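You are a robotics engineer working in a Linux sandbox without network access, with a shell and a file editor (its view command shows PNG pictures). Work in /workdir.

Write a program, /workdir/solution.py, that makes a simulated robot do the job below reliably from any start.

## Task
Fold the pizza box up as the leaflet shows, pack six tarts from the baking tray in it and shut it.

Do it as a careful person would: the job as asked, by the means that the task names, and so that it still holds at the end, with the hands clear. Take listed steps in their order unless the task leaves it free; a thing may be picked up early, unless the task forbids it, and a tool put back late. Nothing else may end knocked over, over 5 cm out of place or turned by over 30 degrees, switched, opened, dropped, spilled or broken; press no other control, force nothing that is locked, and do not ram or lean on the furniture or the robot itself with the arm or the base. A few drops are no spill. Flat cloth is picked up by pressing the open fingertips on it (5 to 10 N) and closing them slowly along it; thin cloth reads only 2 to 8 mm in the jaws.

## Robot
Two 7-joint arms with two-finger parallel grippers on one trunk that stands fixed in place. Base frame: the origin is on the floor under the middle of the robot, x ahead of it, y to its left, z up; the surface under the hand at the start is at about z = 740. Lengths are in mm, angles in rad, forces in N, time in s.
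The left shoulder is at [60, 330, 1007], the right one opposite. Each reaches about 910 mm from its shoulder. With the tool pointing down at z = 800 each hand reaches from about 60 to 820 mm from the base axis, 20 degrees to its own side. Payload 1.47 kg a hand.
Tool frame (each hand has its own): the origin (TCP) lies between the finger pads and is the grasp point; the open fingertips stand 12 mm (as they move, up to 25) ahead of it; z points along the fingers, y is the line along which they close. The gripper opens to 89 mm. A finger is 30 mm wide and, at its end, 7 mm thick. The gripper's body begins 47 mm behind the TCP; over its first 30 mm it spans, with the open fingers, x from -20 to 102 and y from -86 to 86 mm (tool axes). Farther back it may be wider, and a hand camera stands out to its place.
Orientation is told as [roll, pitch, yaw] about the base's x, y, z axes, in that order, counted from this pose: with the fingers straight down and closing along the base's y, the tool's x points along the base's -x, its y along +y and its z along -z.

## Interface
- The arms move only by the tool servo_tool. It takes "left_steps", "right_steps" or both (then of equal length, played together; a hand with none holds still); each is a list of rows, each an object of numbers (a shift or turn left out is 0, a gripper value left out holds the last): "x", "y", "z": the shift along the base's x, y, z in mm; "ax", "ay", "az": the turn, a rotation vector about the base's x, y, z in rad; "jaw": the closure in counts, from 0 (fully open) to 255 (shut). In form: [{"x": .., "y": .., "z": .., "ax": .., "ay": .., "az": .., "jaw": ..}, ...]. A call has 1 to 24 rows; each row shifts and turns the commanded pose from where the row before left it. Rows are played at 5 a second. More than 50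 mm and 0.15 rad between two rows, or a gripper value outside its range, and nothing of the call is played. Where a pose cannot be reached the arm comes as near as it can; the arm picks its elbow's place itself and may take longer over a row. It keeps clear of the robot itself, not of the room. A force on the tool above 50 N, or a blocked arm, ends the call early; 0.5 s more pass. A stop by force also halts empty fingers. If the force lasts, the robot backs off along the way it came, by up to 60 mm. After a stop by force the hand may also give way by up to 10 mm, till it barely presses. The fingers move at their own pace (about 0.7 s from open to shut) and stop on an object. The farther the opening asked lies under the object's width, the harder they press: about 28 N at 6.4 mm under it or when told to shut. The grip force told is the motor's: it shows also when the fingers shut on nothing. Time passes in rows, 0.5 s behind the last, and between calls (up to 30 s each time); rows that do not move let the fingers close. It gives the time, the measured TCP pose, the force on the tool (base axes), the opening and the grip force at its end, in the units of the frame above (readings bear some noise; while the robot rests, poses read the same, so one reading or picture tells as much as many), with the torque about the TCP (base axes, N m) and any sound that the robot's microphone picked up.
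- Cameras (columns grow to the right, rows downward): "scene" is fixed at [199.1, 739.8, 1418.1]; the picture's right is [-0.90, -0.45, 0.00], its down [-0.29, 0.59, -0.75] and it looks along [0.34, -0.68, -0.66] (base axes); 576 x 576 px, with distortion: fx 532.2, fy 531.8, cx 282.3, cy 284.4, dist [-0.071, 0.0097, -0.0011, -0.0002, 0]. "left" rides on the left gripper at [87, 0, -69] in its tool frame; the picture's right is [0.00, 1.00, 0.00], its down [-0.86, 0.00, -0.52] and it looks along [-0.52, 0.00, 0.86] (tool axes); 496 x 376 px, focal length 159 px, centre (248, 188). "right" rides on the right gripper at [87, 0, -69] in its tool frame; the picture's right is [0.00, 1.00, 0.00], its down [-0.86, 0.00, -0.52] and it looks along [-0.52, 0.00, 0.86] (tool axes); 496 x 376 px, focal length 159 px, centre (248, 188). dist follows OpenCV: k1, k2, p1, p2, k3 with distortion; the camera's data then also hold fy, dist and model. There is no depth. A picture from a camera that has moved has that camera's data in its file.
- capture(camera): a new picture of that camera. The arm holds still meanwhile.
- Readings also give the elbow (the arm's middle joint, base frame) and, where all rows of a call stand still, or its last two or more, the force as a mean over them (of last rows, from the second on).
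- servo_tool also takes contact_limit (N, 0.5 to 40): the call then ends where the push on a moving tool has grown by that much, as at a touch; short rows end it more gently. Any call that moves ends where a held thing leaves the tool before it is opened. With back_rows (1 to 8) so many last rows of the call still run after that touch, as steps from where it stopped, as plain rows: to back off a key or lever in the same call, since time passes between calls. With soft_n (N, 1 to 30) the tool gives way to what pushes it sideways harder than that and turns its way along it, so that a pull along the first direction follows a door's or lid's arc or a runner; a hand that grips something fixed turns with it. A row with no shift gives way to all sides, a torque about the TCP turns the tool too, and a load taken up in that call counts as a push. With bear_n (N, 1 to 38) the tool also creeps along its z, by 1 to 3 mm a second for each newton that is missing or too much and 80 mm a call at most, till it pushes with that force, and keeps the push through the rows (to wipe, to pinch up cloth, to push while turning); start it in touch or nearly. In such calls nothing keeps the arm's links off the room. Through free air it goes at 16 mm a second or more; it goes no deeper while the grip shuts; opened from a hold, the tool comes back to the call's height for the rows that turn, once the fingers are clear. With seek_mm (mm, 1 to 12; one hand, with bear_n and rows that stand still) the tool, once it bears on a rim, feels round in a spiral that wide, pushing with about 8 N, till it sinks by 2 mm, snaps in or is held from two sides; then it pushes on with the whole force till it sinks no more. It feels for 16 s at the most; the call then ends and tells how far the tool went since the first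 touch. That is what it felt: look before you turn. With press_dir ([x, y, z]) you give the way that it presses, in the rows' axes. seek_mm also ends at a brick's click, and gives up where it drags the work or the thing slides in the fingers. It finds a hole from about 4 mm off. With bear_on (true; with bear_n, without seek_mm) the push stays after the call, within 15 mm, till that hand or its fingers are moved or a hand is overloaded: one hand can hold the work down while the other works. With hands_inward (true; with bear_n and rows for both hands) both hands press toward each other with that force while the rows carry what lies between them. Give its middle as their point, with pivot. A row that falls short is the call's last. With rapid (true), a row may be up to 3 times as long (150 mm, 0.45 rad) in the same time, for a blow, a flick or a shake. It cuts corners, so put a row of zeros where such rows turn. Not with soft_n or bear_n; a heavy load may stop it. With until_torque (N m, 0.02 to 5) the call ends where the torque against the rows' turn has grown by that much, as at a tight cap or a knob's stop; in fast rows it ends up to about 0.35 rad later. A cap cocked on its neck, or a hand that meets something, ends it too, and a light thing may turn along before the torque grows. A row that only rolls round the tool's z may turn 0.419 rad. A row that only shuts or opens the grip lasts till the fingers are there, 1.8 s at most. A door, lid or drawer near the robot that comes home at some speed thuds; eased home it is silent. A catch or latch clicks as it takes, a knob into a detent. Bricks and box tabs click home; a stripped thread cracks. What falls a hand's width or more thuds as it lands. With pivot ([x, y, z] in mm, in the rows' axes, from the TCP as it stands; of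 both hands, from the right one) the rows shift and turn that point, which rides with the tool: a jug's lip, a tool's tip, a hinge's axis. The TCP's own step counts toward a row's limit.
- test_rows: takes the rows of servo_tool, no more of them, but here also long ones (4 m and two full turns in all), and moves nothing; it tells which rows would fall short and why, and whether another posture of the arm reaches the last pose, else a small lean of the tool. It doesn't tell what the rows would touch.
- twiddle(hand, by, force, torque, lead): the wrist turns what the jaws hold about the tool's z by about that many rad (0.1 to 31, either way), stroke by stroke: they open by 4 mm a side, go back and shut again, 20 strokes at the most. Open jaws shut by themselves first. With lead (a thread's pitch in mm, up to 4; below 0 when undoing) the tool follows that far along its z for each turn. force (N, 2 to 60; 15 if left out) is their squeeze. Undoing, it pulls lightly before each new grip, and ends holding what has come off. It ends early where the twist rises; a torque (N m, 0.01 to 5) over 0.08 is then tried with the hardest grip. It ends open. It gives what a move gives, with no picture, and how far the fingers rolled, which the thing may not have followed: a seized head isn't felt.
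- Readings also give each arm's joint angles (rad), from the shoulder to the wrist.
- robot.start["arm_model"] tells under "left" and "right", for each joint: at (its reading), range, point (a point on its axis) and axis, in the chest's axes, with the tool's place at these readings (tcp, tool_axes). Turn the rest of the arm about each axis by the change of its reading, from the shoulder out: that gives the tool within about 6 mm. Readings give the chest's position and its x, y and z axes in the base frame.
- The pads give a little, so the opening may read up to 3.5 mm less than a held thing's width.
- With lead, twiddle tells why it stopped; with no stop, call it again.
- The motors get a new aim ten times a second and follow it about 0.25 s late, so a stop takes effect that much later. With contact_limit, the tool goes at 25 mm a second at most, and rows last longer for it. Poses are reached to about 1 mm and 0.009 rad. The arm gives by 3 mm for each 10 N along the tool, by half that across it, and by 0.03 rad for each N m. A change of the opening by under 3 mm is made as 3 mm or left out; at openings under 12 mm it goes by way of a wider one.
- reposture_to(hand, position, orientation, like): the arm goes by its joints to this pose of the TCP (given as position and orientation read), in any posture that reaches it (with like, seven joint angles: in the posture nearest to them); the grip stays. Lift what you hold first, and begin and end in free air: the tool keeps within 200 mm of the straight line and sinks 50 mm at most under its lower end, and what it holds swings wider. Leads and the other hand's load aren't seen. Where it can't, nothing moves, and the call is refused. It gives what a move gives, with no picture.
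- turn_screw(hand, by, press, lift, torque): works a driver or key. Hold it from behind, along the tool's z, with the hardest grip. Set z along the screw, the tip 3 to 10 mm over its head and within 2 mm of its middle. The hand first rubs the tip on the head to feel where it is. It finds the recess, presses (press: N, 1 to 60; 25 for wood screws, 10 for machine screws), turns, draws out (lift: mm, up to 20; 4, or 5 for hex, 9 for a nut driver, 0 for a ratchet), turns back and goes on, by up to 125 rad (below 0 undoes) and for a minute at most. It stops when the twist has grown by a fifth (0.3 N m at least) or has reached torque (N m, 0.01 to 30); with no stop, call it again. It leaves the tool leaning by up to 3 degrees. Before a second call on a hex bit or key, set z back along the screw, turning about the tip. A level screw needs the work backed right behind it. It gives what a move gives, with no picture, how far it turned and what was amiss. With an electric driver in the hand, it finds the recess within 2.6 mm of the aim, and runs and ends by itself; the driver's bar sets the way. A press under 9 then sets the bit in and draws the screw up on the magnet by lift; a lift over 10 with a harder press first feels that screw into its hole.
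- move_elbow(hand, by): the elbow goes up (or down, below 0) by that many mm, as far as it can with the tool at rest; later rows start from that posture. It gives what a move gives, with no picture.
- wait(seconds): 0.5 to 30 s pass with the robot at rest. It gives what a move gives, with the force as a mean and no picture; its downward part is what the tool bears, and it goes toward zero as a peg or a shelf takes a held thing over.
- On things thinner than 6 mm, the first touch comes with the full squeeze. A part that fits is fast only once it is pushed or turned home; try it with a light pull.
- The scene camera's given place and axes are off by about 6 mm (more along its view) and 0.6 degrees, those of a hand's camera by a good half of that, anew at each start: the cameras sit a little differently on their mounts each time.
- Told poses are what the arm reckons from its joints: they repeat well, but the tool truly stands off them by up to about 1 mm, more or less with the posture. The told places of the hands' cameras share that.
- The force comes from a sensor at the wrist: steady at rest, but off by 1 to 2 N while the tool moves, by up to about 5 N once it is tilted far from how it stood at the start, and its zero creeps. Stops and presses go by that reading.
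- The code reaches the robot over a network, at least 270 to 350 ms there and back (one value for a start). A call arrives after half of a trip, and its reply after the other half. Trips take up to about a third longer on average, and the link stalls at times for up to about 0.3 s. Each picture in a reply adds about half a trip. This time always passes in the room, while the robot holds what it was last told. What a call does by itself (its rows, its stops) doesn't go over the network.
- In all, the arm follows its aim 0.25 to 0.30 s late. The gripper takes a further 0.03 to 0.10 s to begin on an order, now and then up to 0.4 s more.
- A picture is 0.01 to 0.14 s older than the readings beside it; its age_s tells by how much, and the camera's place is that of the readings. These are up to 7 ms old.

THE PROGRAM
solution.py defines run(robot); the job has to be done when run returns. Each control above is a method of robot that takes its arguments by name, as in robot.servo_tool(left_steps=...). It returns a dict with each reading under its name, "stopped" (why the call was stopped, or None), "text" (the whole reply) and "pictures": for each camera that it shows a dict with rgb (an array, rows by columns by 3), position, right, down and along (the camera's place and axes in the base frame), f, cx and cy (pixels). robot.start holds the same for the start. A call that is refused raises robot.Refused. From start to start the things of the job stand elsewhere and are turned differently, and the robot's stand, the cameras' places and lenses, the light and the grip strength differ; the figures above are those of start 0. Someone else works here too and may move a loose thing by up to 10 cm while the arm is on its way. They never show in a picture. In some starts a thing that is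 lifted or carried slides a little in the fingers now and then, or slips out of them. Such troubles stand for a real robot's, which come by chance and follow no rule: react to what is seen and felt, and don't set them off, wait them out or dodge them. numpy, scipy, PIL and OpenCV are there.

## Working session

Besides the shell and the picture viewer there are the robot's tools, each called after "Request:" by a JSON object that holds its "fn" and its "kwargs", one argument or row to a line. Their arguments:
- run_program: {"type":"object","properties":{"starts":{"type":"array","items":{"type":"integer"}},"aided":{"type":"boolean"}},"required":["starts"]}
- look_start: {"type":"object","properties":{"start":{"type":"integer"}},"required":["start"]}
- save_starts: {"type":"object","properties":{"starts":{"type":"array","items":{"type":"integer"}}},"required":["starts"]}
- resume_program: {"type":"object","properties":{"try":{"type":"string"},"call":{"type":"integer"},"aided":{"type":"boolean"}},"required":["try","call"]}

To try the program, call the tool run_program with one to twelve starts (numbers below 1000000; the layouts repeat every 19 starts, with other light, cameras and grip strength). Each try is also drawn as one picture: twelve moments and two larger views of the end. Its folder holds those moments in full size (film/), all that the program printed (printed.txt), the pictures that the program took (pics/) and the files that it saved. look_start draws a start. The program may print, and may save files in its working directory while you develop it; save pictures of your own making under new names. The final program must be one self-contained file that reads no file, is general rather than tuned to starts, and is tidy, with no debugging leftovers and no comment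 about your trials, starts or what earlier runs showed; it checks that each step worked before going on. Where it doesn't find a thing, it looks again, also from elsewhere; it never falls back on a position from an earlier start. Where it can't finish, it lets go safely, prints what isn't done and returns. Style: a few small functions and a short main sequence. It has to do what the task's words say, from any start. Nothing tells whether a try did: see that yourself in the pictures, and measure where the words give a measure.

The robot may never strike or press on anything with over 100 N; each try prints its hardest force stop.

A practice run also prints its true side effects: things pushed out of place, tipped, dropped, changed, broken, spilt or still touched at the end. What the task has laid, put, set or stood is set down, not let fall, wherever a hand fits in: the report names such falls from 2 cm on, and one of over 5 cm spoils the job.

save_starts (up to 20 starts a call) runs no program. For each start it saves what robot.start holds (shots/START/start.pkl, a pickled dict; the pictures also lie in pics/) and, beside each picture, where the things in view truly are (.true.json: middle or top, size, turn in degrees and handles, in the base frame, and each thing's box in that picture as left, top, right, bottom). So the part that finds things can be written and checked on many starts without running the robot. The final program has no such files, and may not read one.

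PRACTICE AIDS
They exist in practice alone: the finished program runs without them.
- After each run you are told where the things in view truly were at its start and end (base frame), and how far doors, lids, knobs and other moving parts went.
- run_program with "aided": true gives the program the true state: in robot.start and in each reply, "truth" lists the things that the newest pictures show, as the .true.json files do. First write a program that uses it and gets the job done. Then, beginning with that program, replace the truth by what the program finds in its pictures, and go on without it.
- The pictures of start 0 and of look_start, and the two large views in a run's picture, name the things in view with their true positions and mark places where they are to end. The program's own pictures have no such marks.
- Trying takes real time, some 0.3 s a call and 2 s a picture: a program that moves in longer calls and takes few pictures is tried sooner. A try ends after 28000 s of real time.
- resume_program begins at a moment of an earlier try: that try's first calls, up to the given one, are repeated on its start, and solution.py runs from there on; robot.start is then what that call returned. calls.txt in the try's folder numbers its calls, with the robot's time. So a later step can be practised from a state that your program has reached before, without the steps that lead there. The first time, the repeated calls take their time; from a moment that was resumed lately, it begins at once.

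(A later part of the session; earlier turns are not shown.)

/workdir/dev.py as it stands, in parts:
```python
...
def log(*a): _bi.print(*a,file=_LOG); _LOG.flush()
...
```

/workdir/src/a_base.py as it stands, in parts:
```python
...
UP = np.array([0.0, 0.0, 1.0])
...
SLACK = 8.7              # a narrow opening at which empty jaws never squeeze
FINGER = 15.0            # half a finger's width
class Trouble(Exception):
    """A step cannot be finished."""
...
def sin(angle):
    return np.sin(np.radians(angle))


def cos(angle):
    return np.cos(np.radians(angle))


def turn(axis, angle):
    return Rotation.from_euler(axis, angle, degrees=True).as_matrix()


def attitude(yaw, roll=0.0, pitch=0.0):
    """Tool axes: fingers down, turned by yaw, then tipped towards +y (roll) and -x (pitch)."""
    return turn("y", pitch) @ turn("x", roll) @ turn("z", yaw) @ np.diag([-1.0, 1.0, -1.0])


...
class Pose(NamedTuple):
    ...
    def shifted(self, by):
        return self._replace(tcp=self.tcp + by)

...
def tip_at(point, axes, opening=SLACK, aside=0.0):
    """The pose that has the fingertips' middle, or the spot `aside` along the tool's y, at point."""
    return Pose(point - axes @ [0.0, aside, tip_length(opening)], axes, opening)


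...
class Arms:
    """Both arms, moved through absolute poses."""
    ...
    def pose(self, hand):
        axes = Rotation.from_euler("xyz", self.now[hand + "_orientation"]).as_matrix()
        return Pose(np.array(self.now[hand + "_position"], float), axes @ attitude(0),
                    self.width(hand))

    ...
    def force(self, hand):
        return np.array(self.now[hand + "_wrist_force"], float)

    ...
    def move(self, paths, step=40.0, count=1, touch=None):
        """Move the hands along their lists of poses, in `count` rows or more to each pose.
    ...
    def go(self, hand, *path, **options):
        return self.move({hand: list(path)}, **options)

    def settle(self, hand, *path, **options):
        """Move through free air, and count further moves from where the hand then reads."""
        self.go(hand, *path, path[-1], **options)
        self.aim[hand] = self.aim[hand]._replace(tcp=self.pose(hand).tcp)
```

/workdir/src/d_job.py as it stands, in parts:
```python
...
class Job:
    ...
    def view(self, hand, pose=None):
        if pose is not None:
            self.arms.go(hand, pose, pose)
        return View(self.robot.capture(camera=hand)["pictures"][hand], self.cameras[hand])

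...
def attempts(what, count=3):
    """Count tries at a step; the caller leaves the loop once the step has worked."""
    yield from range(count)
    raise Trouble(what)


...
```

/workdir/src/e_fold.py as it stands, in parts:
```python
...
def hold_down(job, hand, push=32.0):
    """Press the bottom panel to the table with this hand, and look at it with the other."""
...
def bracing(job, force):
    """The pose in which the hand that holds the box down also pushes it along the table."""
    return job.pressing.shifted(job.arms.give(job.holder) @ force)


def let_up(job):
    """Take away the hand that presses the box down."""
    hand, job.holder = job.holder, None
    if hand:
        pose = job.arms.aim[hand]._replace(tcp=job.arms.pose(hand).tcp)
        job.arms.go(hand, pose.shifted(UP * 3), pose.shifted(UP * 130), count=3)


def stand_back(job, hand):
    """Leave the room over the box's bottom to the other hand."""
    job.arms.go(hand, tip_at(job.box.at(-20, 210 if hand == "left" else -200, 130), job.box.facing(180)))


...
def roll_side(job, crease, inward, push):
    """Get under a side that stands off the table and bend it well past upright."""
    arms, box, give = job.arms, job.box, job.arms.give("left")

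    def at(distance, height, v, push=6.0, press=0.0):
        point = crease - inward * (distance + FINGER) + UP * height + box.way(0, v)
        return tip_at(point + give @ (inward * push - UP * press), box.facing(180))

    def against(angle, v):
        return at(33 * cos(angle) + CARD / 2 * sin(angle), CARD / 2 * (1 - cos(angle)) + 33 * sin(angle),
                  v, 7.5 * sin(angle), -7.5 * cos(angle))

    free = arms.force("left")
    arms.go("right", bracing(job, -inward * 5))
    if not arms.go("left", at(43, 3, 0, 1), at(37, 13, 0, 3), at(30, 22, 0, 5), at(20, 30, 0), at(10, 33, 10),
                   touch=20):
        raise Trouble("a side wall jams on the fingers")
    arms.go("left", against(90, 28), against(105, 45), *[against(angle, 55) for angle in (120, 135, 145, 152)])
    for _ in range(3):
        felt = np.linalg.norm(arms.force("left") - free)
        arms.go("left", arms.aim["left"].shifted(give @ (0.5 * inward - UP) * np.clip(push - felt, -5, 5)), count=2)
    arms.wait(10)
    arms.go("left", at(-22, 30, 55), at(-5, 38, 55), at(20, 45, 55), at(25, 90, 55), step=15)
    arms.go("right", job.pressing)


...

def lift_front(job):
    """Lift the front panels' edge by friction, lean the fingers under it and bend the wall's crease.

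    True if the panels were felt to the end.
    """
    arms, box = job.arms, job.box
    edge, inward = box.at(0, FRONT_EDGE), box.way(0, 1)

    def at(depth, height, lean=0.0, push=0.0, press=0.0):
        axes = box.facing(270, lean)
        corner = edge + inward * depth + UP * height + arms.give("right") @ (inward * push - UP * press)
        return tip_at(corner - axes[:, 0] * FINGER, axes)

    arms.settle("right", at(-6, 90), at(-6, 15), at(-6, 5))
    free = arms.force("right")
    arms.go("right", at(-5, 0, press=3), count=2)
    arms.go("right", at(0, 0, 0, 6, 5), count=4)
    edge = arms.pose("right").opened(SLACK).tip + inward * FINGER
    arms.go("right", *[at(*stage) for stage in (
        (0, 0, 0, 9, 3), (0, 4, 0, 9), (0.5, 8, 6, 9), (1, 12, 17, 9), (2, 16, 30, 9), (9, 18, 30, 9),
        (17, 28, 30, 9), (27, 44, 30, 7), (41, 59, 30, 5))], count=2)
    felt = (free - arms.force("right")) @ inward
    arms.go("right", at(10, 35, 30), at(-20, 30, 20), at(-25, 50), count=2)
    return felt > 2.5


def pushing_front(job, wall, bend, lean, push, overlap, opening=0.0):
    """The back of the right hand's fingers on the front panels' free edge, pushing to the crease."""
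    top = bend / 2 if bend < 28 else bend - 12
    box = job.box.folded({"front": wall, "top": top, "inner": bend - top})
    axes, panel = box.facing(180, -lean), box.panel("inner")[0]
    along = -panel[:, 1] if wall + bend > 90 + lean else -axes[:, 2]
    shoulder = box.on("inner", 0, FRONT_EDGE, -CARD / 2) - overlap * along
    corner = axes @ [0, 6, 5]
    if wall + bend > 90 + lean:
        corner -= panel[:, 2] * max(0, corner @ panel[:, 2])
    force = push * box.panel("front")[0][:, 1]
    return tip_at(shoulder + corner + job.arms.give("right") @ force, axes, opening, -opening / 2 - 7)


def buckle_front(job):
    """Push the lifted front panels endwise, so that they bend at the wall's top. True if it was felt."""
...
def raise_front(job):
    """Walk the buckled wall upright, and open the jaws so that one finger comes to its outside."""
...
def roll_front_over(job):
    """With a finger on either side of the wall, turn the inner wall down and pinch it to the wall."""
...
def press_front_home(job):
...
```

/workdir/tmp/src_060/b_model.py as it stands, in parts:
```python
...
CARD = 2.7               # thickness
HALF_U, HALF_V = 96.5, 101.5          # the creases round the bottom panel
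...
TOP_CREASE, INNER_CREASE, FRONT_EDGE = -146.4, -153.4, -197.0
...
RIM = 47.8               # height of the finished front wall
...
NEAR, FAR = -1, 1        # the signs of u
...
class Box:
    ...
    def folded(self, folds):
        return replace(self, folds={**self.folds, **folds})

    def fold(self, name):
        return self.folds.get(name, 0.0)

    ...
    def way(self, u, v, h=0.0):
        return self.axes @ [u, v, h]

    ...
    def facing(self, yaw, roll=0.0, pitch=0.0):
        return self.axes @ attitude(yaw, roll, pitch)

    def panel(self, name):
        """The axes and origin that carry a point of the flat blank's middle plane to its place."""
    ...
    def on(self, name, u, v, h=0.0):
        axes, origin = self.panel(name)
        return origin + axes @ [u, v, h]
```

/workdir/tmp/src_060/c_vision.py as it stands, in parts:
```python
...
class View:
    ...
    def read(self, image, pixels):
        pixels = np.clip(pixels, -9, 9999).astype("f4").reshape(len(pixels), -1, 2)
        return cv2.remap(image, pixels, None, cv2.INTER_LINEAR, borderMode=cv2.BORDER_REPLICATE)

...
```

```bash
cd /workdir; W=130 ./lg | sed -n '/STEP 1/,/STEP 2/p' | grep -v -e cap | cut -c1-120 | sed -n '1,45p'
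cat > tmp/x1.py <<'E'
_move=Arms.move
def slow(self,paths,**k):
    n=len(next(iter(paths.values())))
    if n<4: return _move(self,paths,**k)
    for i in range(n): r=_move(self,{h:[p[i]] for h,p in paths.items()},**k)
    return r
Arms.move=slow
def exp(job):
    hold_down(job,'left'); job.arms.go("left", bracing(job, job.box.way(0, -5))); lift_front(job)
STEPS=STEPS[:3]+(('x',exp),)
E
./mk "RESUME=('067_start7',3)" "$(cat tmp/x1.py)"
```

```text
=== STEP 1 fold the sides up call 44
45  L 534,420,894 F0,0,0 w8.0    
46  R 439,115,890 F0,0,0 w9.3    
   MEAS right 504.7,211.8,y-13.7  err 0.7 -0.2 0.3  q0.88
48  R 506,157,775 F0,0,0 w9.3    
49  R 505,154,770 F-1,-2,28 w9.3    
50  R 504,154,770 F0,-1,33 w9.3    
51  L 497,347,889 F0,0,0 w8.0    
   MEAS left 504.5,211.9,y-13.6  err 0.5 -0.1 0.4  q0.85
53  L 497,347,889 F0,0,0 w8.0    
   MEAS left 504.7,211.9,y-13.6  err 0.7 -0.1 0.4 ('side', -1)=0 q0.86
55  L 346,250,769 F0,0,0 w8.0    
56  L 346,249,765 F-2,1,6 w7.7    
57  L 352,248,765 F-11,2,8 w8.0 R 503,155,770 F6,-4,33 w9.6    
58  L 369,244,801 F-15,5,10 w8.0 R 502,155,770 F10,-4,32 w10.9    LS=52
59  L 345,250,768 F0,0,0 w8.0 R 503,154,770 F-1,-1,32 w9.3    LS=23
60  R 503,155,770 F4,-3,32 w9.6    
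61  L 391,249,798 F-5,-1,0 w7.7    LS=82 box=504,213,741,y-14,t0
62  L 436,283,786 F-10,0,15 w8.3    LB=-15 LF=-15 LS=143 box=506,213,741,y-15,t0
63  L 436,283,785 F-8,-0,12 w8.3    LB=-25 LF=-25 LS=146
64  L 437,283,785 F-8,-1,12 w8.3    LB=-28 LF=-28
65  L 437,283,784 F-8,-0,13 w8.3    
66 wait    LB=-42 LF=-42 LS=150 box=506,214,741,y-15,t0
67  L 389,296,857 F0,0,0 w8.0    LB=-21 LF=-21 LS=89
68  R 504,156,770 F0,2,30 w9.3    
69  L 496,347,889 F0,0,0 w8.0    
   MEAS left 506.5,213.2,y-15.0  err 0.5 -0.8 0.0 ('side', -1)=86 q0.88
71  L 501,349,889 F0,0,0 w8.0    
   MEAS left 506.5,213.4,y-14.9  err 0.5 -0.6 0.1 ('side', 1)=-0 q0.87
73  L 664,170,769 F0,0,0 w8.0    
74  L 662,172,765 F1,-1,3 w8.0    
75  L 657,173,765 F7,-2,10 w7.7 R 506,155,770 F-4,5,29 w9.3    
76  L 641,177,799 F15,-4,9 w7.7 R 507,154,769 F-8,7,30 w9.9    RS=50 box=505,213,741,y-15,t0
77  L 664,171,768 F0,0,0 w8.0 R 505,155,770 F0,0,33 w9.0    RS=22
78  R 505,155,770 F-4,3,31 w9.0    
79  L 624,189,797 F4,-4,0 w8.0    RS=80
80  L 619,215,797 F1,0,-1 w8.0 STOP row 3 (right): force on tool passed its lim   RS=66 box=484,215,741,y-13,t0
PRINT Letting go: a move was stopped: stopped in row 3 (right hand): the force on the tool passed its limit at 50 N (the
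81  L 618,213,800 F1,0,0 w8.0    RS=63 box=482,215,741,y-13,t0
82  L 616,214,940 F0,0,0 w8.0    RS=49
83  R 506,153,771 F0,0,0 w9.0    
84  R 490,89,938 F0,0,0 w9.0    
85  L 540,420,896 F0,0,0 w8.0    
86  R 438,116,889 F0,0,0 w9.0    
   MEAS right 482.5,214.3,y-13.1  err 0.5 -0.7 -0.1  q0.86
```

Request:
{"fn": "resume_program", "kwargs": {
  "try": "067_start7",
  "call": 164,
  "aided": true
}}

```text
start 7: the program ran to its end; ended at 391 s after 19 calls; force stops 1, the hardest at 50 N; side effects: pizza box is still touched; picture: runs/068_start7/film.png
truly, at the start (base frame, mm): pizza box middle [576.0, 196.0, 741.0], turned -3.0 degrees; tart middle [712.0, -80.0, 754.0], turned -157.0 degrees; pizza box inside top [576.0, 198.0, 743.0], turned -3.0 degrees; tart middle [628.0, -79.0, 754.0], turned 89.0 degrees; tart middle [796.0, -81.0, 754.0], turned -43.0 degrees; tart middle [711.0, -163.0, 754.0], turned -100.0 degrees; tart middle [795.0, -164.0, 754.0], turned 14.0 degrees; tart middle [627.0, -162.0, 754.0], turned 146.0 degrees; pizza box left side middle [457.0, 203.0, 741.0], turned to 0.0 degrees (shut 90.0, open 0.0); pizza box left front ear middle [449.0, 77.0, 741.0], turned to -0.0 degrees (shut 90.0, open 0.0); pizza box left back ear middle [465.0, 327.0, 741.0], turned to 0.0 degrees (shut 90.0, open 0.0); rinse arm middle [705.0, -310.0, 762.0], turned 0.0 degrees; pizza box inner wall middle [565.0, 21.0, 741.0], turned to 0.0 degrees (shut 90.0, open 0.0); baking tray middle [711.0, -121.0, 744.0], turned 89.0 degrees; wash nozzle middle [595.0, -465.0, 764.0], turned -90.0 degrees; pizza box front wall middle [568.0, 72.0, 741.0], turned to -0.0 degrees (shut 90.0, open 0.0)
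truly, at the end (base frame, mm): pizza box middle [481.0, 217.0, 741.0], turned -12.0 degrees; tart middle [712.0, -80.0, 754.0], turned -157.0 degrees; pizza box inside top [482.0, 219.0, 743.0], turned -12.0 degrees; tart middle [628.0, -79.0, 754.0], turned 89.0 degrees; tart middle [796.0, -81.0, 754.0], turned -43.0 degrees; tart middle [711.0, -163.0, 754.0], turned -100.0 degrees; tart middle [795.0, -164.0, 754.0], turned 14.0 degrees; tart middle [627.0, -162.0, 754.0], turned 146.0 degrees; pizza box inner wall middle [445.0, 46.0, 749.0], turned to 20.7 degrees (shut 90.0, open 0.0); pizza box left side middle [385.0, 237.0, 764.0], turned to 86.0 degrees (shut 90.0, open 0.0); pizza box left back ear middle [431.0, 329.0, 766.0], turned to 88.1 degrees (shut 90.0, open 0.0); pizza box right side middle [576.0, 197.0, 764.0], turned to 89.2 degrees (shut 90.0, open 0.0); pizza box back wall middle [507.0, 338.0, 741.0], turned to 0.2 degrees (shut 90.0, open 0.0); pizza box right back ear middle [571.0, 299.0, 764.0], turned to 88.2 degrees (shut 90.0, open 0.0); pizza box wall top middle [450.0, 70.0, 742.0], turned to -0.9 degrees (shut 90.0, open 0.0); pizza box front wall middle [456.0, 95.0, 742.0], turned to 0.1 degrees (shut 90.0, open 0.0)
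truly, parts that move: pizza box left side turns from 90 (shut) to 0 (open) degrees: 0 at the start, 0 to 149.7 on the way, 86 at the end; pizza box left front ear turns from 90 (shut) to 0 (open) degrees: -0 at the start, -41.6 to 150.8 on the way, 88.4 at the end; pizza box left back ear turns from 90 (shut) to 0 (open) degrees: 0 at the start, -41.6 to 150.8 on the way, 88.1 at the end; pizza box inner wall turns from 90 (shut) to 0 (open) degrees: 0 at the start, 0 to 38.7 on the way, 20.7 at the end; pizza box front wall turns from 90 (shut) to 0 (open) degrees: -0 at the start, -0.2 to 4.4 on the way, 0.1 at the end; pizza box wall top turns from 90 (shut) to 0 (open) degrees: 0 at the start, -0.9 to 10.9 on the way, -0.9 at the end; pizza box right front ear turns from 90 (shut) to 0 (open) degrees: -0 at the start, -72.3 to 152.6 on the way, 89.3 at the end; pizza box back wall turns from 90 (shut) to 0 (open) degrees: -0 at the start, -0 to 0.2 on the way, 0.2 at the end
```

```bash
cd /workdir; W=110 ./lg | tail -16
```

```text
169  R 436,1,779 F0,0,0 w9.0    
170  R 437,1,770 F1,0,1 w9.0    box=481,215,741,y-12,t0
171  R 436,1,769 F0,0,0 w9.0    
172  R 435,2,765 F-1,-1,5 w8.3    
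173  R 436,8,765 F0,-5,6 w9.0    
174  R 436,9,765 F1,-8,2 w9.0    
175  R 436,9,768 F0,-8,0 w9.0    FW=2
176  R 436,6,771 F0,-9,0 w9.0    FW=4 WT=2
177  R 435,3,771 F-0,-10,1 w9.0    IW=3
178  R 434,0,771 F-1,-12,2 w8.3    IW=5 WT=6 box=481,216,741,y-12,t0
179  R 435,2,772 F-4,-22,5 w9.0    FW=0 IW=11 WT=11
180  R 438,14,788 F-6,-17,14 w9.0    IW=39 box=481,217,741,y-12,t0
181  R 440,29,800 F0,0,0 w9.0    IW=21 WT=-1
182  R 443,41,814 F1,0,0 w9.0    
183  R 431,-16,815 F0,0,0 w9.0    
=== DONE 183 {'LS': 86, 'LB': 88, 'RS': 89, 'RB': 88, 'LF': 88, 'RF': 89, 'box': '481,217,741,y-12,t0', 'FW': 
```

```bash
cd /workdir; cat > tmp/x1.py <<'E'
_move=Arms.move
def slow(self,paths,**k):
    n=len(next(iter(paths.values())))
    if n<4: return _move(self,paths,**k)
    for i in range(n): r=_move(self,{h:[p[i]] for h,p in paths.items()},**k)
    return r
def exp(job):
    hold_down(job,'left'); job.arms.go("left", bracing(job, job.box.way(0, -5))); lift_front(job); lift_front(job)
    Arms.move=slow; log('GO')
    buckle_front(job); job.arms.go("left", job.pressing); raise_front(job); roll_front_over(job); press_front_home(job)
STEPS=STEPS[:3]+(('x',exp),)
E
./mk "RESUME=('067_start7',3)" "$(cat tmp/x1.py)"
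```

```text
(no output)
```

Request:
{"fn": "resume_program", "kwargs": {
  "try": "067_start7",
  "call": 164,
  "aided": true
}}

```text
start 7: the program ran to its end; ended at 466 s after 62 calls; force stops 0; side effects: pizza box is still touched; picture: runs/069_start7/film.png
truly, at the start (base frame, mm): pizza box middle [576.0, 196.0, 741.0], turned -3.0 degrees; tart middle [712.0, -80.0, 754.0], turned -157.0 degrees; pizza box inside top [576.0, 198.0, 743.0], turned -3.0 degrees; tart middle [628.0, -79.0, 754.0], turned 89.0 degrees; tart middle [796.0, -81.0, 754.0], turned -43.0 degrees; tart middle [711.0, -163.0, 754.0], turned -100.0 degrees; tart middle [795.0, -164.0, 754.0], turned 14.0 degrees; tart middle [627.0, -162.0, 754.0], turned 146.0 degrees; pizza box left side middle [457.0, 203.0, 741.0], turned to 0.0 degrees (shut 90.0, open 0.0); pizza box left front ear middle [449.0, 77.0, 741.0], turned to -0.0 degrees (shut 90.0, open 0.0); pizza box left back ear middle [465.0, 327.0, 741.0], turned to 0.0 degrees (shut 90.0, open 0.0); rinse arm middle [705.0, -310.0, 762.0], turned 0.0 degrees; pizza box inner wall middle [565.0, 21.0, 741.0], turned to 0.0 degrees (shut 90.0, open 0.0); baking tray middle [711.0, -121.0, 744.0], turned 89.0 degrees; wash nozzle middle [595.0, -465.0, 764.0], turned -90.0 degrees; pizza box front wall middle [568.0, 72.0, 741.0], turned to -0.0 degrees (shut 90.0, open 0.0)
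truly, at the end (base frame, mm): pizza box middle [482.0, 216.0, 741.0], turned -12.0 degrees; tart middle [712.0, -80.0, 754.0], turned -157.0 degrees; pizza box inside top [482.0, 218.0, 743.0], turned -12.0 degrees; tart middle [628.0, -79.0, 754.0], turned 89.0 degrees; tart middle [796.0, -81.0, 754.0], turned -43.0 degrees; tart middle [711.0, -163.0, 754.0], turned -100.0 degrees; tart middle [795.0, -164.0, 754.0], turned 14.0 degrees; tart middle [627.0, -162.0, 754.0], turned 146.0 degrees; pizza box inner wall middle [453.0, 79.0, 776.0], turned to 92.2 degrees (shut 90.0, open 0.0); pizza box front wall middle [456.0, 96.0, 748.0], turned to 15.6 degrees (shut 90.0, open 0.0); pizza box wall top middle [451.0, 71.0, 755.0], turned to 11.3 degrees (shut 90.0, open 0.0); pizza box left front ear middle [393.0, 134.0, 766.0], turned to 88.4 degrees (shut 90.0, open 0.0); pizza box left side middle [386.0, 237.0, 764.0], turned to 86.0 degrees (shut 90.0, open 0.0); pizza box right front ear middle [528.0, 106.0, 764.0], turned to 89.3 degrees (shut 90.0, open 0.0); pizza box left back ear middle [431.0, 328.0, 766.0], turned to 88.0 degrees (shut 90.0, open 0.0); pizza box back wall middle [507.0, 338.0, 742.0], turned to 0.2 degrees (shut 90.0, open 0.0)
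truly, parts that move: pizza box left side turns from 90 (shut) to 0 (open) degrees: 0 at the start, 0 to 86.1 on the way, 86 at the end; pizza box left front ear turns from 90 (shut) to 0 (open) degrees: -0 at the start, -0 to 93.8 on the way, 88.4 at the end; pizza box left back ear turns from 90 (shut) to 0 (open) degrees: 0 at the start, 0 to 88.1 on the way, 88 at the end; pizza box inner wall turns from 90 (shut) to 0 (open) degrees: 0 at the start, 0 to 154.9 on the way, 92.2 at the end; pizza box front wall turns from 90 (shut) to 0 (open) degrees: -0 at the start, -0 to 90.6 on the way, 15.6 at the end; pizza box right side turns from 90 (shut) to 0 (open) degrees: 89.2 at the start, 89.1 to 89.2 on the way, 89.1 at the end; pizza box back wall turns from 90 (shut) to 0 (open) degrees: 0.2 at the start, 0.2 to 0.2 on the way, 0.2 at the end; pizza box right back ear turns from 90 (shut) to 0 (open) degrees: 88.3 at the start, 88.2 to 88.3 on the way, 88.2 at the end
```

```bash
cd /workdir; W=110 ./lg | sed -n '/GO/,$p'
```

```text
GO
178  R 436,10,771 F0,0,0 w0.0    
179  R 439,16,774 F0,0,0 w0.0    
180  R 440,18,775 F1,-5,3 w0.0    IW=23
181  R 439,23,785 F1,-3,1 w0.0    FW=18 WT=3
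182  R 439,29,794 F0,-2,1 w0.0    FW=21 IW=25
183  R 440,37,808 F0,-2,0 w0.0    FW=24 IW=27 WT=5
184  R 442,47,818 F0,-2,1 w0.0    FW=29 IW=31 WT=7
185  R 444,57,825 F-1,-2,1 w0.0    FW=33 IW=35 WT=9
186  R 448,71,831 F-2,-3,2 w0.0    FW=39 IW=42 WT=12
187  R 452,85,833 F-1,-3,3 w0.0    FW=45 IW=48 WT=14
188  L 485,242,770 F1,2,36 w8.3    
189  R 455,98,830 F-1,-3,3 w0.0    FW=51 IW=62
190  R 456,104,831 F0,-2,3 w0.0    FW=60 WT=12
191  R 459,114,831 F-1,-2,4 w0.0    FW=72 IW=56 WT=10
192  R 462,128,830 F-1,-1,4 w0.0    FW=86 IW=54
193  R 465,138,825 F-1,-3,4 w0.0    FW=91 IW=60 LF=90 WT=13
194  R 467,147,821 F0,-3,4 w0.0    IW=70
195  R 467,148,817 F0,-2,5 w0.0    IW=78
196  R 466,143,817 F1,0,5 w12.8    FW=76 IW=94 LF=88
197  R 465,140,817 F1,0,4 w18.9    FW=70 IW=97
198  R 465,136,816 F1,0,4 w25.0    FW=62 IW=102 WT=10
199  R 464,133,817 F1,0,4 w31.4    FW=55
200  R 463,130,815 F2,-0,4 w37.1    FW=48 IW=104
201  R 462,128,814 F1,-0,3 w43.5 g0.5    FW=42 WT=7
202  R 461,125,813 F1,-0,3 w49.6 g0.9    FW=38 IW=100
203  R 461,122,813 F0,0,3 w54.7    FW=36 IW=95
204  R 461,124,804 F0,-1,4 w55.0    FW=31 IW=112
205  R 461,125,799 F0,-2,4 w55.0    IW=124
206  R 462,127,793 F-1,-2,5 w48.6 g1.9    FW=34 IW=142 LF=94 RF=94
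207  R 463,130,788 F0,-1,4 w41.9 g0.7    IW=154 LF=91 RF=91
208  R 462,130,783 F0,-2,6 w38.7    FW=30 LF=89 RF=89 WT=12
209  R 463,130,778 F0,-1,7 w33.3    FW=27 WT=20
210  R 462,128,774 F0,-1,7 w29.1    FW=23 WT=26
211  R 463,129,773 F-1,-1,8 w29.1    FW=21
212  R 463,128,772 F1,1,4 w23.0    FW=24
213  R 462,125,771 F1,2,3 w16.6    FW=20 WT=20
214  R 461,122,771 F2,2,2 w10.9    
215  R 461,120,771 F0,0,3 w0.0    FW=24
216  R 461,120,772 F1,2,2 w29.4    FW=0 IW=150 WT=15 box=482,216,741,y-12,t0
217  R 462,120,844 F0,0,0 w28.8    FW=16 IW=92 WT=11
218  R 462,121,817 F0,0,0 w0.0    
219  R 460,121,807 F0,0,0 w0.0    
220  R 459,120,804 F0,0,0 w0.0    
221  R 458,118,800 F0,0,0 w0.0    
222  R 457,117,796 F0,0,0 w0.0    
223  R 455,117,792 F0,0,0 w0.0    
224  R 454,115,789 F0,0,0 w0.0    
225  R 454,115,789 F0,0,0 w0.0    
226  R 461,122,837 F0,0,0 w0.0    
=== DONE 226 {'LS': 86, 'LB': 88, 'RS': 89, 'RB': 88, 'LF': 89, 'RF': 89, 'box': '482,216,741,y-12,t0', 'IW': 
```

```bash
cd /workdir; python3 - <<'E'
def sub(path, old, new):
    s=open(path).read()
    assert s.count(old)==1, (path, s.count(old), old[:60])
    open(path,'w').write(s.replace(old,new))
A,D,E,F='src/a_base.py','src/d_job.py','src/e_fold.py','src/f_lid.py'
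s=open(E).read()
a=s.index('def lift_front')
s=s[:a]+'''def lift_front(job):
    """Lift the front panels' edge with one finger, get the other one under it and bend their crease."""
    arms, box = job.arms, job.box
    edge, spread = box.at(0, FRONT_EDGE), 21.5

    def at(finger, depth, height, slope=0.0, lean=0.0, push=0.0, press=0.0):
        """The near (-1), the far (1) or both (0) fingers on the edge; slope raises the far one."""
        axes = box.axes @ turn("x", lean) @ turn("z", 5 * finger) @ turn("y", -slope) @ attitude(270)
        corner = edge + box.way(finger * spread, depth, height) + arms.give("right") @ box.way(0, push, -press)
        return tip_at(corner - axes[:, 0] * FINGER, axes, 2 * spread - 7, finger * spread)

    arms.settle("right", at(1, -6, 90), at(1, -6, 15), at(1, -6, 5))
    arms.go("right", at(1, -5, 0, press=3), count=2)
    arms.go("right", at(1, 0, 0, push=6, press=5), count=4)
    edge = edge + arms.pose("right").tcp - at(1, 0, 0).tcp
    arms.go("right", *[at(*stage) for stage in (
        (1, 0, 0, 0, 0, 9, 3), (1, 0, 4, 4, 0, 9), (1, 0.3, 8, 8, 0, 9), (1, 0.8, 11, 12, 0, 9),
        (0, 0.8, 6.5, 12, 0, 9), (-1, 1.5, 2, 12, 0, 9), (-1, 4, 8, 8, 8, 9), (0, 9, 16, 0, 25, 9),
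        (0, 17, 28, 0, 30, 8), (0, 27, 44, 0, 30, 6), (0, 41, 59, 0, 30, 5), (0, 56, 69, 0, 25, 4))], count=2)
    arms.go("right", at(0, 15, 45, 0, 25), at(0, -25, 40, 0, 15), at(0, -35, 60), count=2)


def front_finger(job, wall, bend, lean, reach, push, opening):
    """The right hand's inner finger on the outside of the front panels, `reach` from their free edge.

    Without an opening, the outer finger comes to the outside of the wall.
    """
    top = min(max(bend / 2, bend - 13), 93)
    box = job.box.folded({"front": wall, "top": top, "inner": bend - top})
    axes, (_, along, normal) = box.facing(180, lean), box.panel("inner")[0].T
    if wall + bend < 90 - lean:
        along, normal = axes[:, 2], -axes[:, 1]
    corners = np.array([(0, 7, 0), (0, 0, 0), (0, -6, -5)]) @ axes.T
    point = box.on("inner", 0, FRONT_EDGE, -CARD / 2) + along * reach - normal * (corners @ normal).max()
    if opening is None:
        opening = ((point - box.at(0, -HALF_V - CARD / 2)) @ box.way(0, 1)) / cos(lean) - 7
    return tip_at(point + job.arms.give("right") @ normal * push, axes, opening, -opening / 2 - 7)


def raise_front(job):
    """Push the lifted front panels upright and bend them at the wall's top. True if they were felt."""
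    arms = job.arms
    start = front_finger(job, 18, 0, 0, 18, 0, SLACK).shifted(job.box.way(0, -10))
    arms.settle("right", start.shifted(UP * 40), start)
    arms.go("right", *[front_finger(job, *stage) for stage in (
        (20, 2, 10, 18, 0, SLACK), (28, 10, 25, 18, 2, SLACK), (38, 14, 25, 17, 3, 25), (50, 16, 25, 15, 4, 44),
        (62, 16, 25, 14, 4, 44), (75, 16, 25, 13, 4, 44), (88, 18, 25, 12, 4, 44))], count=2)
    arms.go("right", *[front_finger(job, 90, bend, 25, 11, 8, 44) for bend in (30, 45, 60)], count=2)
    return arms.force("right") @ job.box.way(0, -1) > 2


def roll_front_over(job):
    """With a finger on either side of the wall, turn the inner wall down and pinch it to the wall."""
    arms, box = job.arms, job.box

    def inner_finger(depth, height, opening):
        return tip_at(box.at(0, depth - HALF_V, height), box.facing(180), opening, -opening / 2)

    arms.go("right", *[front_finger(job, 90, bend, lean, reach, 6, None) for bend, lean, reach in (
        (75, 25, 9), (90, 22, 7), (105, 16, 6), (118, 8, 5), (130, 0, 5), (142, 0, 4), (153, 0, 2))], count=3)
    arms.go("right", inner_finger(27, 3, 29), count=2)
    for opening in (23, 17, 11, 0):
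        arms.go("right", inner_finger(opening / 2 + max(opening, 9.7) / 2 - CARD / 2, 4, opening), count=3)
    arms.go("right", inner_finger(18, 6, 29), count=3)
    arms.go("right", inner_finger(18, 80, 29), count=4)


def press_front_home(job):
    arms = job.arms
    top = tip_at(job.box.at(0, 6 - HALF_V, RIM), job.box.facing(180), 0)
    arms.settle("right", top.shifted(UP * 25), top.shifted(UP * 5))
    give = arms.give("right")
    arms.go("right", *[top.shifted(-give @ UP * push) for push in (5, 10, 15, 20, 25, 30, 30)], count=3)
    arms.go("right", top.shifted(UP * 25), count=3)


def fold_front(job):
    arms = job.arms
    for _ in attempts("the front wall does not lock", 4):
        hold_down(job, "left")
        arms.go("left", bracing(job, job.box.way(0, -5)))
        bent = job.box.fold("top") > 0
        if not bent:
            lift_front(job)
        if raise_front(job) or bent:
            job.box = job.box.folded({"front": 60.0, "top": 50.0})
            arms.go("left", job.pressing)
            roll_front_over(job)
            press_front_home(job)
        stand_back(job, "right")
        if arms.heard.count("click") >= 2:
            break
    job.box = job.box.folded({"front": 89.5, "top": 90.0, "inner": 90.0, ("side", NEAR): 89.0, ("side", FAR): 89.0})
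    let_up(job)
'''
open(E,'w').write(s)
sub(E,'''    arms.go("right", bracing(job, -inward * 5))
    if not arms.go("left", at(43, 3, 0, 1), at(37, 13, 0, 3), at(30, 22, 0, 5), at(20, 30, 0), at(10, 33, 10),
                   touch=20):
        raise Trouble("a side wall jams on the fingers")
    arms.go("left", against(90, 28), against(105, 45), *[against(angle, 55) for angle in (120, 135, 145, 152)])
''','''    arms.move({"left": [at(53, 3, 0)], "right": [bracing(job, -inward * 8)]})
    arms.go("left", at(43, 3, 1), at(37, 13, 3), at(30, 22, 5), at(20, 30), at(10, 33),
            *[against(angle) for angle in (90, 105, 120, 135, 145, 152)], count=3)
''')
sub(E,'''    def at(distance, height, v, push=6.0, press=0.0):
        point = crease - inward * (distance + FINGER) + UP * height + box.way(0, v)''','''    def at(distance, height, push=6.0, press=0.0):
        point = crease - inward * (distance + FINGER) + UP * height + box.way(0, 50)''')
sub(E,'def against(angle, v):','def against(angle):')
sub(E,'''                  v, 7.5 * sin(angle)''','''                  7.5 * sin(angle)''')
sub(E,'''at(-22, 30, 55), at(-5, 38, 55), at(20, 45, 55), at(25, 90, 55), step=15)''','''at(-22, 30), at(-5, 38), at(20, 45), at(25, 90), step=15)''')
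E
cat > tmp/x1.py <<'E'
_move=Arms.move
def slow(self,paths,**k):
    n=len(next(iter(paths.values()),[]))
    if n<3: return _move(self,paths,**k)
    for i in range(n): r=_move(self,{h:[p[i]] for h,p in paths.items()},**k)
    return r
def exp(job):
    hold_down(job,'left'); job.arms.go("left", bracing(job, job.box.way(0, -5))); 
    Arms.move=slow; log('GO'); lift_front(job); log('RAISE')
    raise_front(job); job.arms.go("left", job.pressing); roll_front_over(job); Arms.move=_move; press_front_home(job)
STEPS=STEPS[:3]+(('x',exp),)
E
./mk "RESUME=('067_start7',3)" "$(cat tmp/x1.py)"
```

```text
(no output)
```

Request:
{"fn": "resume_program", "kwargs": {
  "try": "067_start7",
  "call": 164,
  "aided": true
}}

```text
start 7: the program ran to its end; ended at 462 s after 56 calls; force stops 0; side effects: pizza box is still touched; pizza box inner is still touched; picture: runs/070_start7/film.png
truly, at the start (base frame, mm): pizza box middle [576.0, 196.0, 741.0], turned -3.0 degrees; tart middle [712.0, -80.0, 754.0], turned -157.0 degrees; pizza box inside top [576.0, 198.0, 743.0], turned -3.0 degrees; tart middle [628.0, -79.0, 754.0], turned 89.0 degrees; tart middle [796.0, -81.0, 754.0], turned -43.0 degrees; tart middle [711.0, -163.0, 754.0], turned -100.0 degrees; tart middle [795.0, -164.0, 754.0], turned 14.0 degrees; tart middle [627.0, -162.0, 754.0], turned 146.0 degrees; pizza box left side middle [457.0, 203.0, 741.0], turned to 0.0 degrees (shut 90.0, open 0.0); pizza box left front ear middle [449.0, 77.0, 741.0], turned to -0.0 degrees (shut 90.0, open 0.0); pizza box left back ear middle [465.0, 327.0, 741.0], turned to 0.0 degrees (shut 90.0, open 0.0); rinse arm middle [705.0, -310.0, 762.0], turned 0.0 degrees; pizza box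 inner wall middle [565.0, 21.0, 741.0], turned to 0.0 degrees (shut 90.0, open 0.0); baking tray middle [711.0, -121.0, 744.0], turned 89.0 degrees; wash nozzle middle [595.0, -465.0, 764.0], turned -90.0 degrees; pizza box front wall middle [568.0, 72.0, 741.0], turned to -0.0 degrees (shut 90.0, open 0.0)
truly, at the end (base frame, mm): pizza box middle [481.0, 216.0, 741.0], turned -12.0 degrees; tart middle [712.0, -80.0, 754.0], turned -157.0 degrees; pizza box inside top [482.0, 218.0, 743.0], turned -12.0 degrees; tart middle [628.0, -79.0, 754.0], turned 89.0 degrees; tart middle [796.0, -81.0, 754.0], turned -43.0 degrees; tart middle [711.0, -163.0, 754.0], turned -100.0 degrees; tart middle [795.0, -164.0, 754.0], turned 14.0 degrees; tart middle [627.0, -162.0, 754.0], turned 146.0 degrees; pizza box inner wall middle [461.0, 120.0, 803.0], turned to 2.7 degrees (shut 90.0, open 0.0); pizza box wall top middle [457.0, 102.0, 785.0], turned to 68.0 degrees (shut 90.0, open 0.0); pizza box front wall middle [459.0, 108.0, 762.0], turned to 67.2 degrees (shut 90.0, open 0.0); pizza box left front ear middle [394.0, 133.0, 764.0], turned to 88.2 degrees (shut 90.0, open 0.0); pizza box left side middle [387.0, 236.0, 764.0], turned to 89.7 degrees (shut 90.0, open 0.0); pizza box right front ear middle [527.0, 105.0, 764.0], turned to 88.9 degrees (shut 90.0, open 0.0); pizza box left back ear middle [432.0, 328.0, 764.0], turned to 88.0 degrees (shut 90.0, open 0.0); pizza box right side middle [576.0, 196.0, 764.0], turned to 90.3 degrees (shut 90.0, open 0.0)
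truly, parts that move: pizza box left side turns from 90 (shut) to 0 (open) degrees: 0 at the start, 0 to 90.2 on the way, 89.7 at the end; pizza box left front ear turns from 90 (shut) to 0 (open) degrees: -0 at the start, -0 to 102.3 on the way, 88.2 at the end; pizza box left back ear turns from 90 (shut) to 0 (open) degrees: 0 at the start, 0 to 88.1 on the way, 88 at the end; pizza box inner wall turns from 90 (shut) to 0 (open) degrees: 0 at the start, 0 to 12.7 on the way, 2.7 at the end; pizza box front wall turns from 90 (shut) to 0 (open) degrees: -0 at the start, -0 to 91.1 on the way, 67.2 at the end; pizza box right side turns from 90 (shut) to 0 (open) degrees: 89.2 at the start, 88.8 to 90.3 on the way, 90.3 at the end; pizza box back wall turns from 90 (shut) to 0 (open) degrees: 0.2 at the start, 0.1 to 0.2 on the way, 0.1 at the end; pizza box right back ear turns from 90 (shut) to 0 (open) degrees: 88.3 at the start, 88.2 to 88.3 on the way, 88.2 at the end
```

```bash
cd /workdir; W=110 ./lg | sed -n '/GO/,$p'
```

```text
GO
168  R 437,0,853 F0,0,0 w35.5    
169  R 438,0,778 F0,0,1 w35.5    
170  R 437,0,768 F0,0,0 w35.5    box=481,215,741,y-12,t0
171  R 437,0,768 F0,0,0 w35.5    
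172  R 437,0,764 F0,-1,4 w35.5    
173  R 438,6,764 F-1,-6,6 w35.8    
174  R 438,7,764 F-1,-8,3 w35.5    
175  R 436,7,767 F0,-8,0 w35.5    FW=2
176  R 435,8,770 F0,-7,1 w35.5    FW=4 WT=2
177  R 433,8,770 F-1,-7,0 w35.5    IW=2
178  R 432,10,771 F-0,-8,1 w35.5    
179  R 430,9,770 F-1,-10,1 w35.2    
180  R 431,8,772 F-2,-10,1 w35.5    IW=4 WT=5
181  R 436,12,773 F-1,-5,1 w35.5    FW=11 IW=8 WT=9 box=481,216,741,y-12,t0
182  R 438,19,783 F-1,-4,0 w35.5    FW=19 box=481,215,741,y-12,t0
183  R 440,28,798 F-1,-1,-1 w35.5    FW=30
184  R 443,42,814 F0,-1,-2 w35.5    FW=45
185  R 447,57,825 F0,-1,-1 w35.5    FW=59 IW=5 WT=6
186  R 438,14,801 F0,0,0 w35.5    FW=29 IW=2 WT=2
187  R 431,-22,800 F0,0,0 w35.5    FW=26
188  R 430,-25,824 F1,0,0 w35.5    
RAISE
189  R 435,0,815 F0,0,0 w9.6    
190  R 435,0,776 F0,0,0 w9.6    
191  R 435,0,776 F0,0,0 w9.6    
192  R 438,11,778 F0,0,0 w9.6    
193  R 440,20,791 F0,0,0 w9.3    FW=34
194  R 441,25,804 F0,-1,0 w25.3    FW=44
195  R 442,33,815 F0,-1,-1 w43.5 g0.0    FW=56 IW=4 WT=5
196  R 445,48,824 F0,-2,-1 w43.5 g0.1    FW=67
197  R 449,67,831 F-0,-1,0 w43.5 g0.0    FW=80
198  R 454,88,832 F0,-2,-0 w43.5 g0.0    FW=91 IW=6 LF=90 WT=8
199  R 456,100,831 F1,-3,2 w44.5 g0.0    IW=12 WT=14
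200  R 457,109,825 F0,-2,5 w45.1 g1.3    WT=24
201  R 458,116,818 F0,-2,6 w46.1 g1.4    WT=32
202  L 484,240,770 F1,0,36 w8.3    
203  R 460,120,813 F-3,-6,9 w40.0    LF=100 RF=101 WT=39
204  R 461,123,803 F-2,-5,8 w44.8 g4.0    IW=10 LF=102 RF=103 WT=48
205  R 462,124,798 F-3,-8,11 w44.8 g6.1    IW=8
206  R 463,125,791 F-3,-8,7 w41.9 g1.6    
207  R 464,127,789 F-2,-7,8 w38.7    LF=100 WT=57
208  R 464,126,788 F-4,-8,14 w38.1    IW=11 LF=98 RF=100 WT=59
209  R 464,124,783 F-4,-9,17 w33.9    WT=70
210  R 464,125,776 F-7,-15,19 w36.5    RF=98 WT=78 box=481,216,741,y-12,t0
211  R 464,124,776 F-4,-11,16 w35.5    RF=90
212  R 464,123,776 F-1,-7,14 w34.9    FW=89 WT=80
213  R 464,122,776 F0,-3,12 w33.3    IW=9 LF=96 LS=88 WT=83
214  R 464,122,776 F0,-2,11 w33.3    
215  R 464,122,775 F1,0,6 w33.6    IW=6 LF=93 WT=86
216  R 461,120,814 F0,-1,2 w29.1 STOP row 3 (right): held thing left tool; comman   FW=82 IW=3 LF=89 WT=65
217  L 484,241,770 F-0,2,39 w8.0 R 461,119,843 F0,-1,0 w28.2    FW=75 WT=59
218  R 461,122,818 F1,0,4 w0.0    FW=67 IW=6 WT=88
219  R 461,122,811 F1,-1,33 w0.0    IW=10 LS=90 WT=98
220  R 460,122,835 F0,-0,1 w0.0    IW=3 WT=68
=== DONE 220 {'LS': 90, 'LB': 88, 'RS': 89, 'RB': 88, 'LF': 89, 'RF': 90, 'box': '481,216,741,y-12,t0', 'FW': 
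```

```bash
cd /workdir; cat > tmp/x1.py <<'E'
def exp(job):
    arms=job.arms
    hold_down(job,'left'); job.arms.go("left", bracing(job, job.box.way(0, -5))); 
    lift_front(job); log('GO')
    start = front_finger(job, 18, 0, 0, 18, 0, SLACK).shifted(job.box.way(0, -10))
    arms.settle("right", start.shifted(UP * 40), start)
    arms.go("right", *[front_finger(job, *stage) for stage in (
        (20, 2, 10, 18, 0, SLACK), (28, 10, 25, 18, 2, SLACK), (38, 14, 25, 17, 3, 25), (50, 12, 15, 15, 2, 44),
        (62, 12, 5, 14, 2, 44), (75, 12, 0, 12, 2, 44), (88, 14, 0, 10, 2, 44))], count=2)
    for bend,reach in ((25,9),(35,8),(45,7),(55,6),(65,6),(75,6),(85,6)):
        arms.go('right',front_finger(job,90,bend,0,reach,6,44),count=2); log('   want',bend)
        if bend in (45,65): job.view('right')
STEPS=STEPS[:3]+(('x',exp),)
E
./mk "RESUME=('067_start7',3)" "$(cat tmp/x1.py)"
```

```text
(no output)
```

Request:
{"fn": "resume_program", "kwargs": {
  "try": "067_start7",
  "call": 164,
  "aided": true
}}

```text
start 7: the program ran to its end; ended at 402 s after 20 calls; force stops 0; side effects: pizza box is still touched; pizza box inner is still touched; picture: runs/071_start7/film.png
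truly, at the start (base frame, mm): pizza box middle [576.0, 196.0, 741.0], turned -3.0 degrees; tart middle [712.0, -80.0, 754.0], turned -157.0 degrees; pizza box inside top [576.0, 198.0, 743.0], turned -3.0 degrees; tart middle [628.0, -79.0, 754.0], turned 89.0 degrees; tart middle [796.0, -81.0, 754.0], turned -43.0 degrees; tart middle [711.0, -163.0, 754.0], turned -100.0 degrees; tart middle [795.0, -164.0, 754.0], turned 14.0 degrees; tart middle [627.0, -162.0, 754.0], turned 146.0 degrees; pizza box left side middle [457.0, 203.0, 741.0], turned to 0.0 degrees (shut 90.0, open 0.0); pizza box left front ear middle [449.0, 77.0, 741.0], turned to -0.0 degrees (shut 90.0, open 0.0); pizza box left back ear middle [465.0, 327.0, 741.0], turned to 0.0 degrees (shut 90.0, open 0.0); rinse arm middle [705.0, -310.0, 762.0], turned 0.0 degrees; pizza box inner wall middle [565.0, 21.0, 741.0], turned to 0.0 degrees (shut 90.0, open 0.0); baking tray middle [711.0, -121.0, 744.0], turned 89.0 degrees; wash nozzle middle [595.0, -465.0, 764.0], turned -90.0 degrees; pizza box front wall middle [568.0, 72.0, 741.0], turned to -0.0 degrees (shut 90.0, open 0.0)
truly, at the end (base frame, mm): pizza box middle [481.0, 215.0, 741.0], turned -12.0 degrees; tart middle [712.0, -80.0, 754.0], turned -157.0 degrees; pizza box inside top [481.0, 217.0, 743.0], turned -12.0 degrees; tart middle [628.0, -79.0, 754.0], turned 89.0 degrees; tart middle [796.0, -81.0, 754.0], turned -43.0 degrees; tart middle [711.0, -163.0, 754.0], turned -100.0 degrees; tart middle [795.0, -164.0, 754.0], turned 14.0 degrees; tart middle [627.0, -162.0, 754.0], turned 146.0 degrees; pizza box inner wall middle [462.0, 126.0, 814.0], turned to 10.5 degrees (shut 90.0, open 0.0); pizza box wall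 top middle [460.0, 117.0, 790.0], turned to 11.9 degrees (shut 90.0, open 0.0); pizza box front wall middle [460.0, 116.0, 764.0], turned to 90.6 degrees (shut 90.0, open 0.0); pizza box left front ear middle [393.0, 133.0, 766.0], turned to 90.1 degrees (shut 90.0, open 0.0); pizza box right front ear middle [527.0, 105.0, 764.0], turned to 90.1 degrees (shut 90.0, open 0.0); pizza box left side middle [385.0, 235.0, 764.0], turned to 86.0 degrees (shut 90.0, open 0.0); pizza box left back ear middle [430.0, 327.0, 766.0], turned to 88.1 degrees (shut 90.0, open 0.0); pizza box right side middle [576.0, 195.0, 764.0], turned to 89.1 degrees (shut 90.0, open 0.0)
truly, parts that move: pizza box left side turns from 90 (shut) to 0 (open) degrees: 0 at the start, 0 to 86.1 on the way, 86 at the end; pizza box left front ear turns from 90 (shut) to 0 (open) degrees: -0 at the start, -0 to 90.1 on the way, 90.1 at the end; pizza box left back ear turns from 90 (shut) to 0 (open) degrees: 0 at the start, 0 to 88.1 on the way, 88.1 at the end; pizza box inner wall turns from 90 (shut) to 0 (open) degrees: 0 at the start, 0 to 12.5 on the way, 10.5 at the end; pizza box front wall turns from 90 (shut) to 0 (open) degrees: -0 at the start, -0 to 90.6 on the way, 90.6 at the end; pizza box right side turns from 90 (shut) to 0 (open) degrees: 89.2 at the start, 89.1 to 89.2 on the way, 89.1 at the end; pizza box back wall turns from 90 (shut) to 0 (open) degrees: 0.2 at the start, 0.2 to 0.2 on the way, 0.2 at the end; pizza box right back ear turns from 90 (shut) to 0 (open) degrees: 88.3 at the start, 88.2 to 88.3 on the way, 88.2 at the end
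```

```bash
cd /workdir; W=110 ./lg | sed -n '/GO/,$p'; ./mont - 2 1.5 -2:
```

```text
GO
174  R 435,0,775 F0,0,0 w9.6    FW=26
175  R 454,88,850 F0,-2,0 w44.2 g0.1    FW=90 IW=5 WT=6
176  R 456,101,850 F1,-2,1 w44.2 g0.0    IW=8 WT=9
   want 25
177  R 457,109,847 F1,-2,2 w44.8 g0.0    IW=10 WT=11
   want 35
178  R 458,116,843 F0,-2,3 w45.1 g0.1    IW=12 LF=90 WT=13
   want 45
179 cap right    
180  R 460,123,837 F0,-1,4 w46.1 g0.0    
   want 55
181  R 460,126,830 F0,-1,4 w47.4 g0.1    
   want 65
182 cap right    
183  R 461,129,822 F0,-1,4 w46.7 g0.5    
   want 75
184  R 462,130,814 F-1,-1,5 w47.7 g0.3    IW=10
   want 85
=== DONE 184 {'LS': 86, 'LB': 88, 'RS': 89, 'RB': 88, 'LF': 90, 'RF': 89, 'box': '481,215,741,y-12,t0', 'IW': 
```

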